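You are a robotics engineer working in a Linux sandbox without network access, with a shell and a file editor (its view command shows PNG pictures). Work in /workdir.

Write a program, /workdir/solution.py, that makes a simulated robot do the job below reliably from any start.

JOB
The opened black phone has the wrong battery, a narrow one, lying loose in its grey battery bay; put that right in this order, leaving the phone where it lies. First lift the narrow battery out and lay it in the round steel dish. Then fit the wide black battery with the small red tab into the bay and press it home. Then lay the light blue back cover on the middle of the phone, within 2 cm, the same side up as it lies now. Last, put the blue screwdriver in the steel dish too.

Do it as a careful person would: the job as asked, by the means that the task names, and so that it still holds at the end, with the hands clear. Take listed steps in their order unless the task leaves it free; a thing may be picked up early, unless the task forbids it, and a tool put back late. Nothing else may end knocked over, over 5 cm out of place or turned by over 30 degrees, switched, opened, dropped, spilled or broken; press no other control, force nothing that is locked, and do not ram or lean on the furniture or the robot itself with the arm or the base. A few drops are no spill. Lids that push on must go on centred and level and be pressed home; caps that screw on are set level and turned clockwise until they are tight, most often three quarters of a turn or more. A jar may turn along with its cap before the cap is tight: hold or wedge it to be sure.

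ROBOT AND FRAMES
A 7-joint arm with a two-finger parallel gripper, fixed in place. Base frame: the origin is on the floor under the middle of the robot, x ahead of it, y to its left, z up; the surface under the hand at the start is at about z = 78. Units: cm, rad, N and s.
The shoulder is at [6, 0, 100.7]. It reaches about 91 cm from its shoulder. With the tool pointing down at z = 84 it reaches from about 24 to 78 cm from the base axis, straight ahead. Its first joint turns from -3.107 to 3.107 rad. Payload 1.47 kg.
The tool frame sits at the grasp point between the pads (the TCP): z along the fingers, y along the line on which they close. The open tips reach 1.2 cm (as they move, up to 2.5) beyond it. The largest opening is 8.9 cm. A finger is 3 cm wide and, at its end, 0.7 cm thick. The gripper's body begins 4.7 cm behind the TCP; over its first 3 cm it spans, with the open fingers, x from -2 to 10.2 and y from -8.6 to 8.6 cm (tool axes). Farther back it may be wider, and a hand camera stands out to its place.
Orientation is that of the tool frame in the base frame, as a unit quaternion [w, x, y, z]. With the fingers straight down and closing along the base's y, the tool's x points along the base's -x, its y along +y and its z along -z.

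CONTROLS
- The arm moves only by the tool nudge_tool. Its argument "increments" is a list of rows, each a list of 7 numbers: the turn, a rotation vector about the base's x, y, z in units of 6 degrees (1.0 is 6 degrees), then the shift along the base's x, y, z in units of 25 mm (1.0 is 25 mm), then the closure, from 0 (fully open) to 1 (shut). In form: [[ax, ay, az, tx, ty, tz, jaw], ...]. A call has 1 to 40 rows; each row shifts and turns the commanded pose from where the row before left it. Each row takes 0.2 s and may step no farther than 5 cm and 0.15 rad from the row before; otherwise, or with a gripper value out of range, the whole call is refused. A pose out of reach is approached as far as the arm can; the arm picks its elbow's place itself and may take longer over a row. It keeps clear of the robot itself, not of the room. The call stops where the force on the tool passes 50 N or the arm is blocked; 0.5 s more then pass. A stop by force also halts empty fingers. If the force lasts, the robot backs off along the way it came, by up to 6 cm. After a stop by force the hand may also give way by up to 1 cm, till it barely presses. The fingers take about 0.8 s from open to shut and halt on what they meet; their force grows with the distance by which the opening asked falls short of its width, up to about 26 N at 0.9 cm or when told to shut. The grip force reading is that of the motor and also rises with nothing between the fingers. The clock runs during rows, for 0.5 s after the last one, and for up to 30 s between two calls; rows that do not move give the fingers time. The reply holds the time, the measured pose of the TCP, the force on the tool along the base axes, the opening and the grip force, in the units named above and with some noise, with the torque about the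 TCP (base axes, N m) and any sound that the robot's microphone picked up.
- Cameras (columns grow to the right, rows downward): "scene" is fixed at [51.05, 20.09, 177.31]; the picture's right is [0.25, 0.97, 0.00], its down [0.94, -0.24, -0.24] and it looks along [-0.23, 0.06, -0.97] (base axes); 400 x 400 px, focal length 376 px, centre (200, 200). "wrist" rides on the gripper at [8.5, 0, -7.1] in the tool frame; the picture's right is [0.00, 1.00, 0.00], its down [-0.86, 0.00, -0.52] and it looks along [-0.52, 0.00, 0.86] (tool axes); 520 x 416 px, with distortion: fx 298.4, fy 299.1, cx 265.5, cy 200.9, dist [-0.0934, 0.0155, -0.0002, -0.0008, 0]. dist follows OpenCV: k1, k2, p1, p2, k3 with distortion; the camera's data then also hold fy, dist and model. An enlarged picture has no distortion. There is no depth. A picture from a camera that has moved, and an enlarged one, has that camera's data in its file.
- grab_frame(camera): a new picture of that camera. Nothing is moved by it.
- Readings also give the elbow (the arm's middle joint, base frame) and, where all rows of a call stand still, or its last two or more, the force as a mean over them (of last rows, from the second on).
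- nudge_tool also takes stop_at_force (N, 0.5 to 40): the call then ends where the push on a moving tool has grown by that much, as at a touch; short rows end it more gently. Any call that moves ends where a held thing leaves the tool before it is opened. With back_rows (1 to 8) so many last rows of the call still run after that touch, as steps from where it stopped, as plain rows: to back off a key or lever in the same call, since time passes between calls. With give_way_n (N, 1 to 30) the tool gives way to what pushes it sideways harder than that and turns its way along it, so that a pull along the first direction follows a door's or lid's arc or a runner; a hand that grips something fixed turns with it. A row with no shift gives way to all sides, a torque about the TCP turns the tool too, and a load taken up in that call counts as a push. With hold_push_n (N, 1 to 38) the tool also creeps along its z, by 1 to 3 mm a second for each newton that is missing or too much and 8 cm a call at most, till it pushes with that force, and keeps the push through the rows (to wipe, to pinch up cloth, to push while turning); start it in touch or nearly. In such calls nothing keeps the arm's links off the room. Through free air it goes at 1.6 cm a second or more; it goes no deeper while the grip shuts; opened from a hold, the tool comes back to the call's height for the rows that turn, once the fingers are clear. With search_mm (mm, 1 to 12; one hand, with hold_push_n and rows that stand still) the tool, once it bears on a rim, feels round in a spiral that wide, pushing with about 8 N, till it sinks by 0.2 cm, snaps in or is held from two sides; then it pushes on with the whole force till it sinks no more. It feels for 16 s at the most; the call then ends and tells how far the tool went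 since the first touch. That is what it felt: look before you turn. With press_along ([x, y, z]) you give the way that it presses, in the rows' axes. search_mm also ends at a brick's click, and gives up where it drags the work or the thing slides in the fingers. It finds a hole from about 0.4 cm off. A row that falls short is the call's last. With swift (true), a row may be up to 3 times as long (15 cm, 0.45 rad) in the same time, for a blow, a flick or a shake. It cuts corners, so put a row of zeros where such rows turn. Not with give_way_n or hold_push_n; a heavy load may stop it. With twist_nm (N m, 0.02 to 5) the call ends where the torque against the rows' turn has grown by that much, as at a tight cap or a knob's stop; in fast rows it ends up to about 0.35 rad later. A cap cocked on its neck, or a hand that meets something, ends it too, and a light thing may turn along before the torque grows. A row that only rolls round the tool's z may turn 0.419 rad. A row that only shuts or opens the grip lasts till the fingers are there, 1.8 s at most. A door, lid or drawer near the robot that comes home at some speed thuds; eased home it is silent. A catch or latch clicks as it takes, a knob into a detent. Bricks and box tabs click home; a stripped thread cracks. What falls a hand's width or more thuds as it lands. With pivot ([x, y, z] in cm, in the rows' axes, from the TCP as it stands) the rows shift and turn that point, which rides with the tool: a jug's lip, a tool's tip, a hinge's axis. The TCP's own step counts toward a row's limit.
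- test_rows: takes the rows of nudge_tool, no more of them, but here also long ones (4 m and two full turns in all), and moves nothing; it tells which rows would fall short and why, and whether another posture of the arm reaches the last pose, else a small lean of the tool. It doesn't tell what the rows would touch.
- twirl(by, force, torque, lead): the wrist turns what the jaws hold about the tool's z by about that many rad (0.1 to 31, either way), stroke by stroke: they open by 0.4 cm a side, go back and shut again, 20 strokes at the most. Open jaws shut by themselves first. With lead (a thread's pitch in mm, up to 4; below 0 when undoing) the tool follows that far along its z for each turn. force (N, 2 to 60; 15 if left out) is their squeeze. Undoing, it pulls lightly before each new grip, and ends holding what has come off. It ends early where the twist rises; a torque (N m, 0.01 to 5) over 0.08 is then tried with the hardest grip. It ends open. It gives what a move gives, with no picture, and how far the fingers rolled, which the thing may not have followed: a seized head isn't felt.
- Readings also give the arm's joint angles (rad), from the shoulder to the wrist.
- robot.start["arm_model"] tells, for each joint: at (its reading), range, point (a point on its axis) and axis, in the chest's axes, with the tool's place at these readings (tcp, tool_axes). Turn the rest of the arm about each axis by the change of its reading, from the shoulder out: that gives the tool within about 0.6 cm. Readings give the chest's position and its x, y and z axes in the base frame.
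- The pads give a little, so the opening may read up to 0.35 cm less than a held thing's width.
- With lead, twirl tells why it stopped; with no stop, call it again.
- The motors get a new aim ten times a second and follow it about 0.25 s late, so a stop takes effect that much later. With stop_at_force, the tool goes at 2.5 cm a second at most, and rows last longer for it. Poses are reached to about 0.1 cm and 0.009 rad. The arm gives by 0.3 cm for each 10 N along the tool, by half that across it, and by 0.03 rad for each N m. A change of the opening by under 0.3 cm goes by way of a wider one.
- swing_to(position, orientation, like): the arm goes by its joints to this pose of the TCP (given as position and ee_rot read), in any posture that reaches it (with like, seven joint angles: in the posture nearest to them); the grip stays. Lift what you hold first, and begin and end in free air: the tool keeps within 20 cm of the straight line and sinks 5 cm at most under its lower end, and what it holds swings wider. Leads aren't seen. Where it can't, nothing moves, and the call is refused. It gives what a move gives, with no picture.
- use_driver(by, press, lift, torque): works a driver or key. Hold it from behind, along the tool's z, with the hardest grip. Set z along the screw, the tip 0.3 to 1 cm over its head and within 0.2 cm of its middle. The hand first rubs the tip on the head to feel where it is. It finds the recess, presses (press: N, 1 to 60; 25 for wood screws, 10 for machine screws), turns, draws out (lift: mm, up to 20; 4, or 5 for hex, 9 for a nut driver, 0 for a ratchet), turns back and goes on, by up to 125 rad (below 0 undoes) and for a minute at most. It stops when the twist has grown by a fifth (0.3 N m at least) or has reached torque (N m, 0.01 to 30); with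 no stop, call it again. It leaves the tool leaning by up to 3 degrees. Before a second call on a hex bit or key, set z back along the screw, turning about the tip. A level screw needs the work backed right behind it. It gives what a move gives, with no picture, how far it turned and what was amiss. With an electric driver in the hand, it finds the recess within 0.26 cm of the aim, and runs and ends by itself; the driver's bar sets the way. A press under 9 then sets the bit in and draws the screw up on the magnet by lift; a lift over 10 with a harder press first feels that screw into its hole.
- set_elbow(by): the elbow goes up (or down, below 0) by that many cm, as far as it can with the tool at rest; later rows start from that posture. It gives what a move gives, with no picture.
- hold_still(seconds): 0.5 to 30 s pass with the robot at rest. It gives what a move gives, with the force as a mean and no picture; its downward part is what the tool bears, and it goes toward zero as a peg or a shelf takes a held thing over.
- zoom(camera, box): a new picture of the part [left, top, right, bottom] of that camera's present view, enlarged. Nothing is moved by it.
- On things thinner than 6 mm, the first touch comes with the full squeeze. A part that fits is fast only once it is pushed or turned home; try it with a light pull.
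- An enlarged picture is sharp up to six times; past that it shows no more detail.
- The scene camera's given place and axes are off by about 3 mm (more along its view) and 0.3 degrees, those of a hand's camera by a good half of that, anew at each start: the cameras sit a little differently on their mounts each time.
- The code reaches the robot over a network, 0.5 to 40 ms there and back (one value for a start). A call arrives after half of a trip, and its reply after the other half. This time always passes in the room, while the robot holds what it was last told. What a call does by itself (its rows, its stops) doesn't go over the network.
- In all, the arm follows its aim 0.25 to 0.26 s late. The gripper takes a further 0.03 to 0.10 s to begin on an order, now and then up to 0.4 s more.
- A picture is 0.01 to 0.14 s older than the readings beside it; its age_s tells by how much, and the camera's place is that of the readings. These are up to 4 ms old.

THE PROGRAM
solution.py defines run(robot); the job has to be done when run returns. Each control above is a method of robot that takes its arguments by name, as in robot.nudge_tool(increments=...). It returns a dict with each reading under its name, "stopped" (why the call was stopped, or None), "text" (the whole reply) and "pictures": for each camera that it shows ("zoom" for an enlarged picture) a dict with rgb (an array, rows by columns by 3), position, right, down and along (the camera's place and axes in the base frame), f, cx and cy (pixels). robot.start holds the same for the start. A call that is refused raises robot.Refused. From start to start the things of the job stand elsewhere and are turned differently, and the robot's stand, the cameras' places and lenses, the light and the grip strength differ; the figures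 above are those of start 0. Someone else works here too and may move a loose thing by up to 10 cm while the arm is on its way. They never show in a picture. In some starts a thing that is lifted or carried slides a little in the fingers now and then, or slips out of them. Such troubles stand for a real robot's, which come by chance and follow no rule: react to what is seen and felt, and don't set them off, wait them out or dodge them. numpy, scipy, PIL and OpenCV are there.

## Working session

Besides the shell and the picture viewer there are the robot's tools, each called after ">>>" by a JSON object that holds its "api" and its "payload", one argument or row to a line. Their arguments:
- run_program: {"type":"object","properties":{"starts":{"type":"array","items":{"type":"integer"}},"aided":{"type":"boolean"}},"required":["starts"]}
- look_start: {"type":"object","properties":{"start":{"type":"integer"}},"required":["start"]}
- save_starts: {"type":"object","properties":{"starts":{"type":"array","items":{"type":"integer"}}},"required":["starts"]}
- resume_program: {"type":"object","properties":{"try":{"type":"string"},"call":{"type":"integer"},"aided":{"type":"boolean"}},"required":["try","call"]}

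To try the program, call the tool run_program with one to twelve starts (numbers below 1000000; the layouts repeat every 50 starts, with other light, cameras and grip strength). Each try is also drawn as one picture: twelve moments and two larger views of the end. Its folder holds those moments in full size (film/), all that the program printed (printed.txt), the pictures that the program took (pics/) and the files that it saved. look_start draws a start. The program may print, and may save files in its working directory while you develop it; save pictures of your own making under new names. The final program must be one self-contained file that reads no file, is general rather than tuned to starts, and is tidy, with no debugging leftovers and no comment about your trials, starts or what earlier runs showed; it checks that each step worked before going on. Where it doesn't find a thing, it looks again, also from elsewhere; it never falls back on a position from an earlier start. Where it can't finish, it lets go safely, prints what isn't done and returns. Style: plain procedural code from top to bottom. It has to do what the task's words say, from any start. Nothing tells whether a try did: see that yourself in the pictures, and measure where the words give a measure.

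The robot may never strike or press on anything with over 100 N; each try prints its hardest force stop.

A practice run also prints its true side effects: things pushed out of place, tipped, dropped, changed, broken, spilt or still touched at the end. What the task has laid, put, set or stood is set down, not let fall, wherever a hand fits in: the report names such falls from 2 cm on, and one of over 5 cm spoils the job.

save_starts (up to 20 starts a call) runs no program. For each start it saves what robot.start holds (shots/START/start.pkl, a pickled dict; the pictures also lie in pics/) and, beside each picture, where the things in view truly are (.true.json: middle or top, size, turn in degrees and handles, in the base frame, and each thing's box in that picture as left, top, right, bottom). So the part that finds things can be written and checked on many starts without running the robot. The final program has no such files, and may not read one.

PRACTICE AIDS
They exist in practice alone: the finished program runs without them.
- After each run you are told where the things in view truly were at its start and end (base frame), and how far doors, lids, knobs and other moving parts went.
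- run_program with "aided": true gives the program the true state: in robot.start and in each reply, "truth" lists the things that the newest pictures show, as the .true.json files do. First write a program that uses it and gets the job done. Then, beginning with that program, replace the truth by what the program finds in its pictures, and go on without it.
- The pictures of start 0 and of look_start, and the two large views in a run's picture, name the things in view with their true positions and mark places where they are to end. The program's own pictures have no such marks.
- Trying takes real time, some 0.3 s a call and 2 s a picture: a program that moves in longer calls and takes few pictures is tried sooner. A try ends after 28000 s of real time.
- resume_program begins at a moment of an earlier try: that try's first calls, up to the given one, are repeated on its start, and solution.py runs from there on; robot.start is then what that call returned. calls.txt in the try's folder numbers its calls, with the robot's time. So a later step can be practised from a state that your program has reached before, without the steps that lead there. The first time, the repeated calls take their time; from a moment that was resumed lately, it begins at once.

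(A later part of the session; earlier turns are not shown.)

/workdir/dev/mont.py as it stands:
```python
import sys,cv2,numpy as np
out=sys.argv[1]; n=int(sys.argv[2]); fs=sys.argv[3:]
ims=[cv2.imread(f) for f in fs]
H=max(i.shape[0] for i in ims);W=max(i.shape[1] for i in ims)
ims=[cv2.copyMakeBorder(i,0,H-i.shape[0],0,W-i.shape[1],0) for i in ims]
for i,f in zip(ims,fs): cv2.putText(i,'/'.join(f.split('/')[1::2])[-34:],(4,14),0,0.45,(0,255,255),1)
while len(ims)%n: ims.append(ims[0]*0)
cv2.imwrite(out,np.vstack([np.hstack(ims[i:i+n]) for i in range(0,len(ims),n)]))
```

View /tmp/final_a.png

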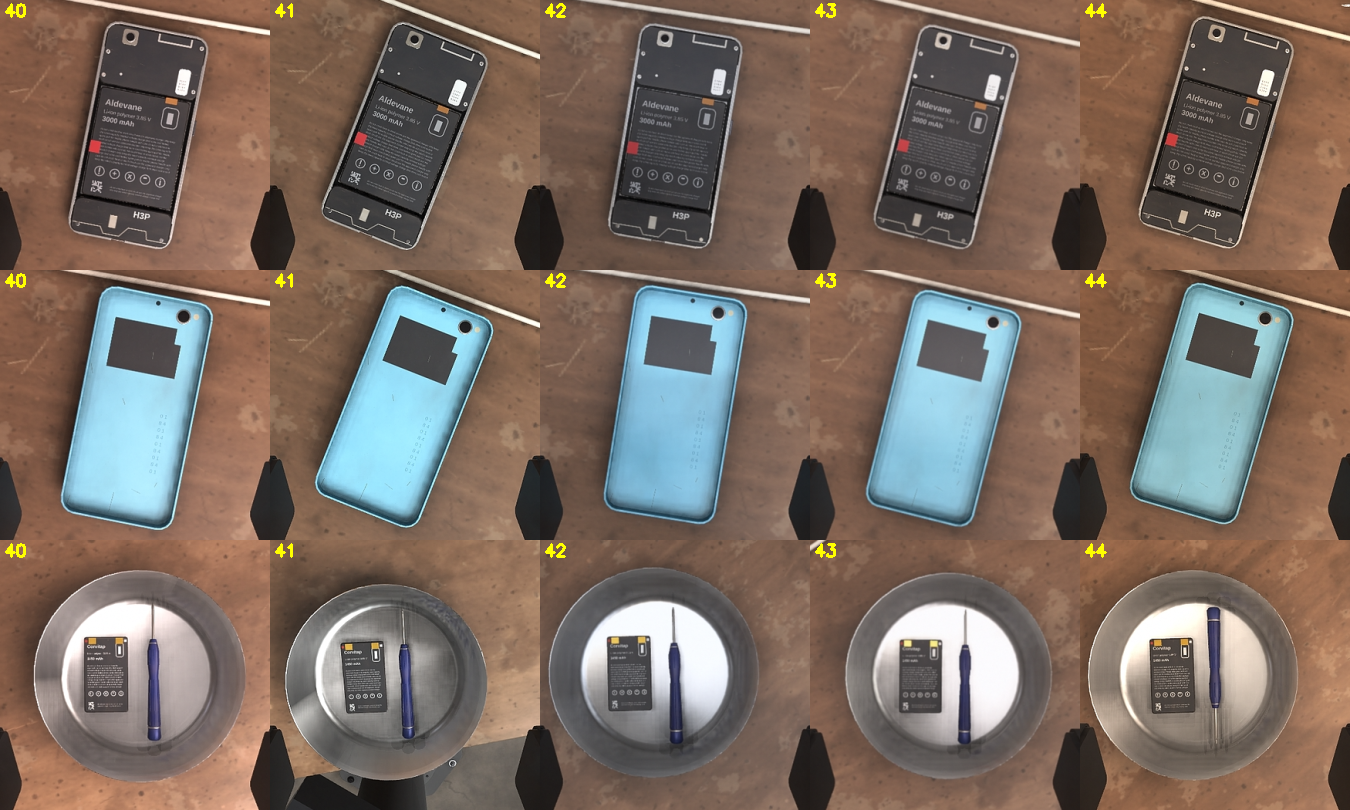

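View /tmp/final_b.png

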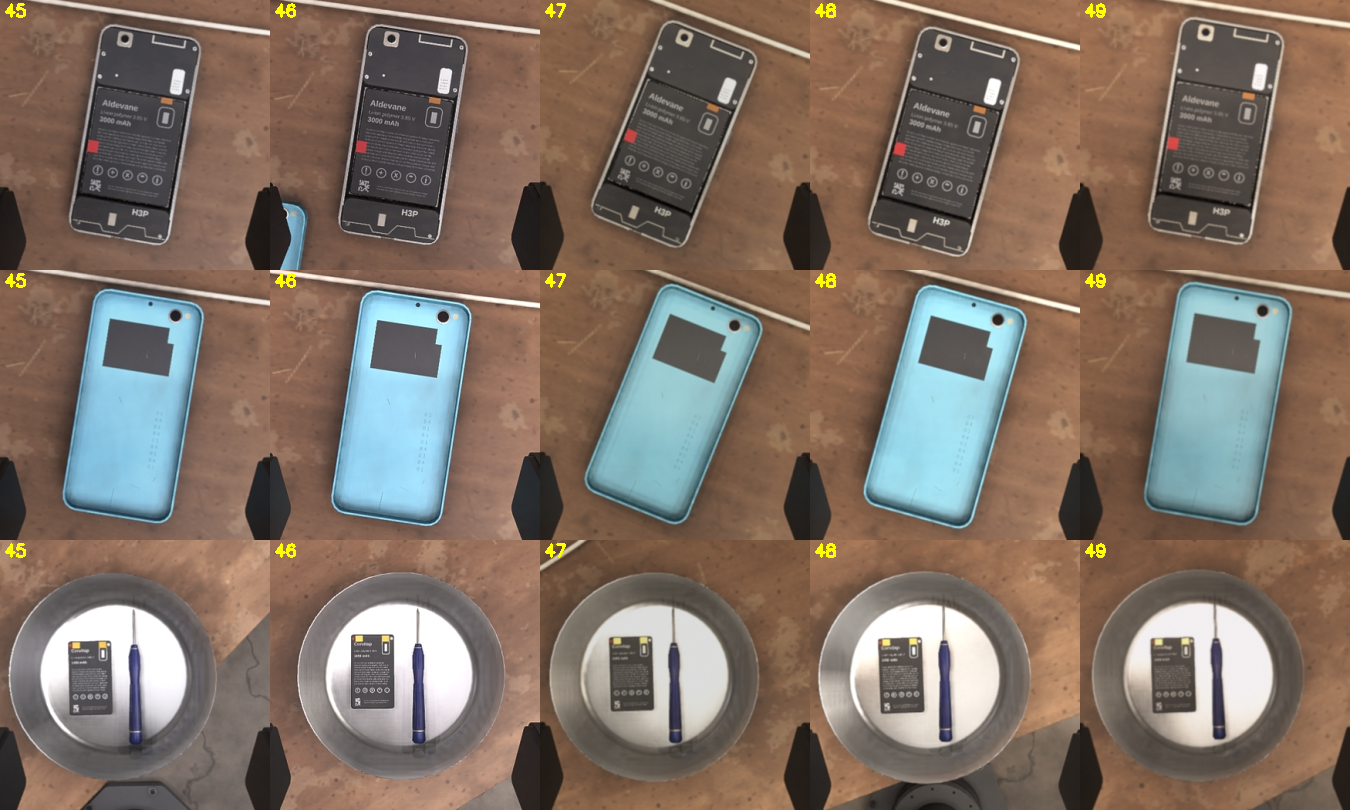

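```bash
cd /workdir && sed -n 14,48p runs/039_start40/calls.txt | tr '\n' ';'; echo; F=$(ls runs/039_start40/pics/*.png | sed -n 8,15p); echo $F; python3 dev/mont.py /tmp/s40.png 4 $F && python3 -c "
import cv2; i=cv2.imread('/tmp/s40.png'); s=1500/i.shape[1]; cv2.imwrite('/tmp/s40.png',cv2.resize(i,None,fx=s,fy=s,interpolation=cv2.INTER_AREA))"
```

```text
14 78.7 s nudge_tool;15 80.4 s nudge_tool;16 82.5 s nudge_tool;17 83.5 s nudge_tool;18 83.5 s grab_frame;19 88.8 s nudge_tool;20 90.8 s nudge_tool;21 92.3 s nudge_tool;22 95.8 s nudge_tool;23 95.8 s grab_frame;24 98.7 s nudge_tool;25 100.0 s nudge_tool;26 101.4 s nudge_tool;27 103.7 s nudge_tool;28 103.7 s zoom;29 105.0 s nudge_tool;30 105.0 s zoom;31 119.8 s nudge_tool;32 119.8 s zoom;33 124.8 s nudge_tool;34 124.8 s zoom;35 139.4 s nudge_tool;36 141.5 s nudge_tool;37 143.2 s nudge_tool;38 146.3 s nudge_tool;39 152.6 s nudge_tool;40 156.9 s nudge_tool;41 158.2 s nudge_tool;42 159.6 s nudge_tool;43 160.7 s nudge_tool;44 169.2 s nudge_tool;45 171.7 s nudge_tool;46 171.7 s zoom;47 176.2 s nudge_tool;48 176.2 s zoom;
runs/039_start40/pics/024_wrist.png runs/039_start40/pics/031_wrist.png runs/039_start40/pics/037_zoom.png runs/039_start40/pics/039_zoom.png runs/039_start40/pics/042_zoom.png runs/039_start40/pics/044_zoom.png runs/039_start40/pics/060_zoom.png runs/039_start40/pics/062_zoom.png
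```

View /tmp/s40.png

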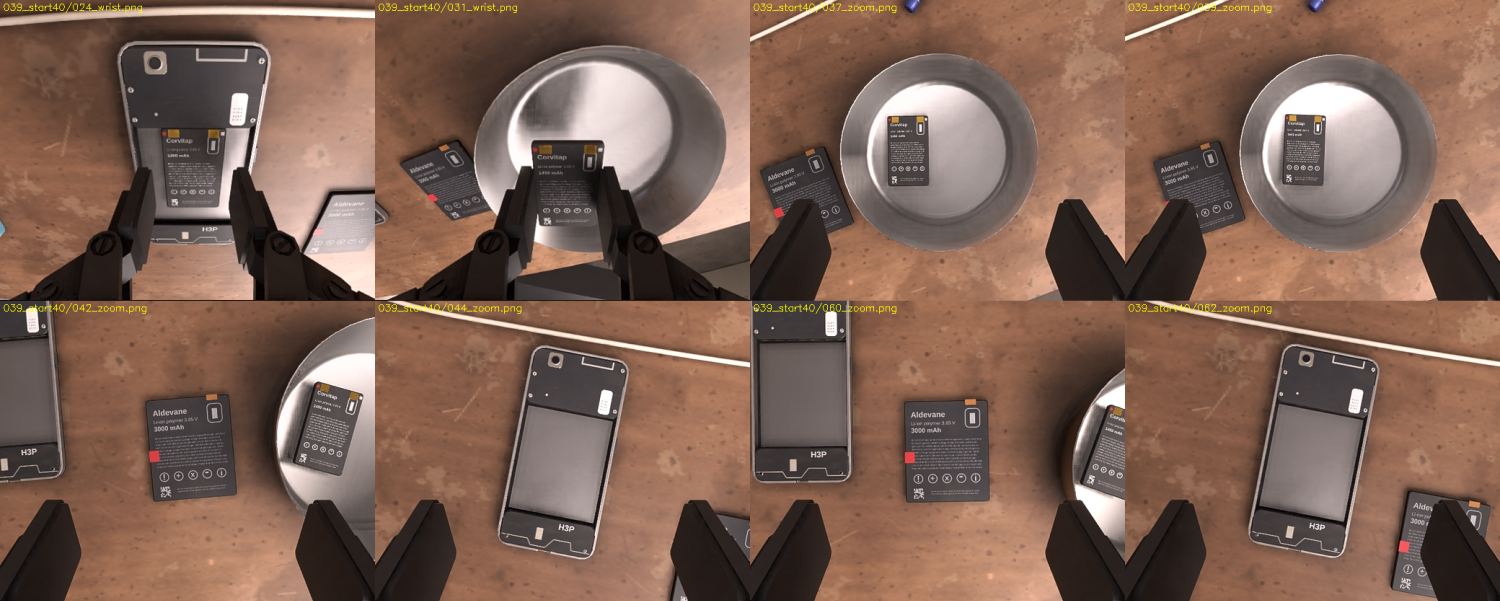

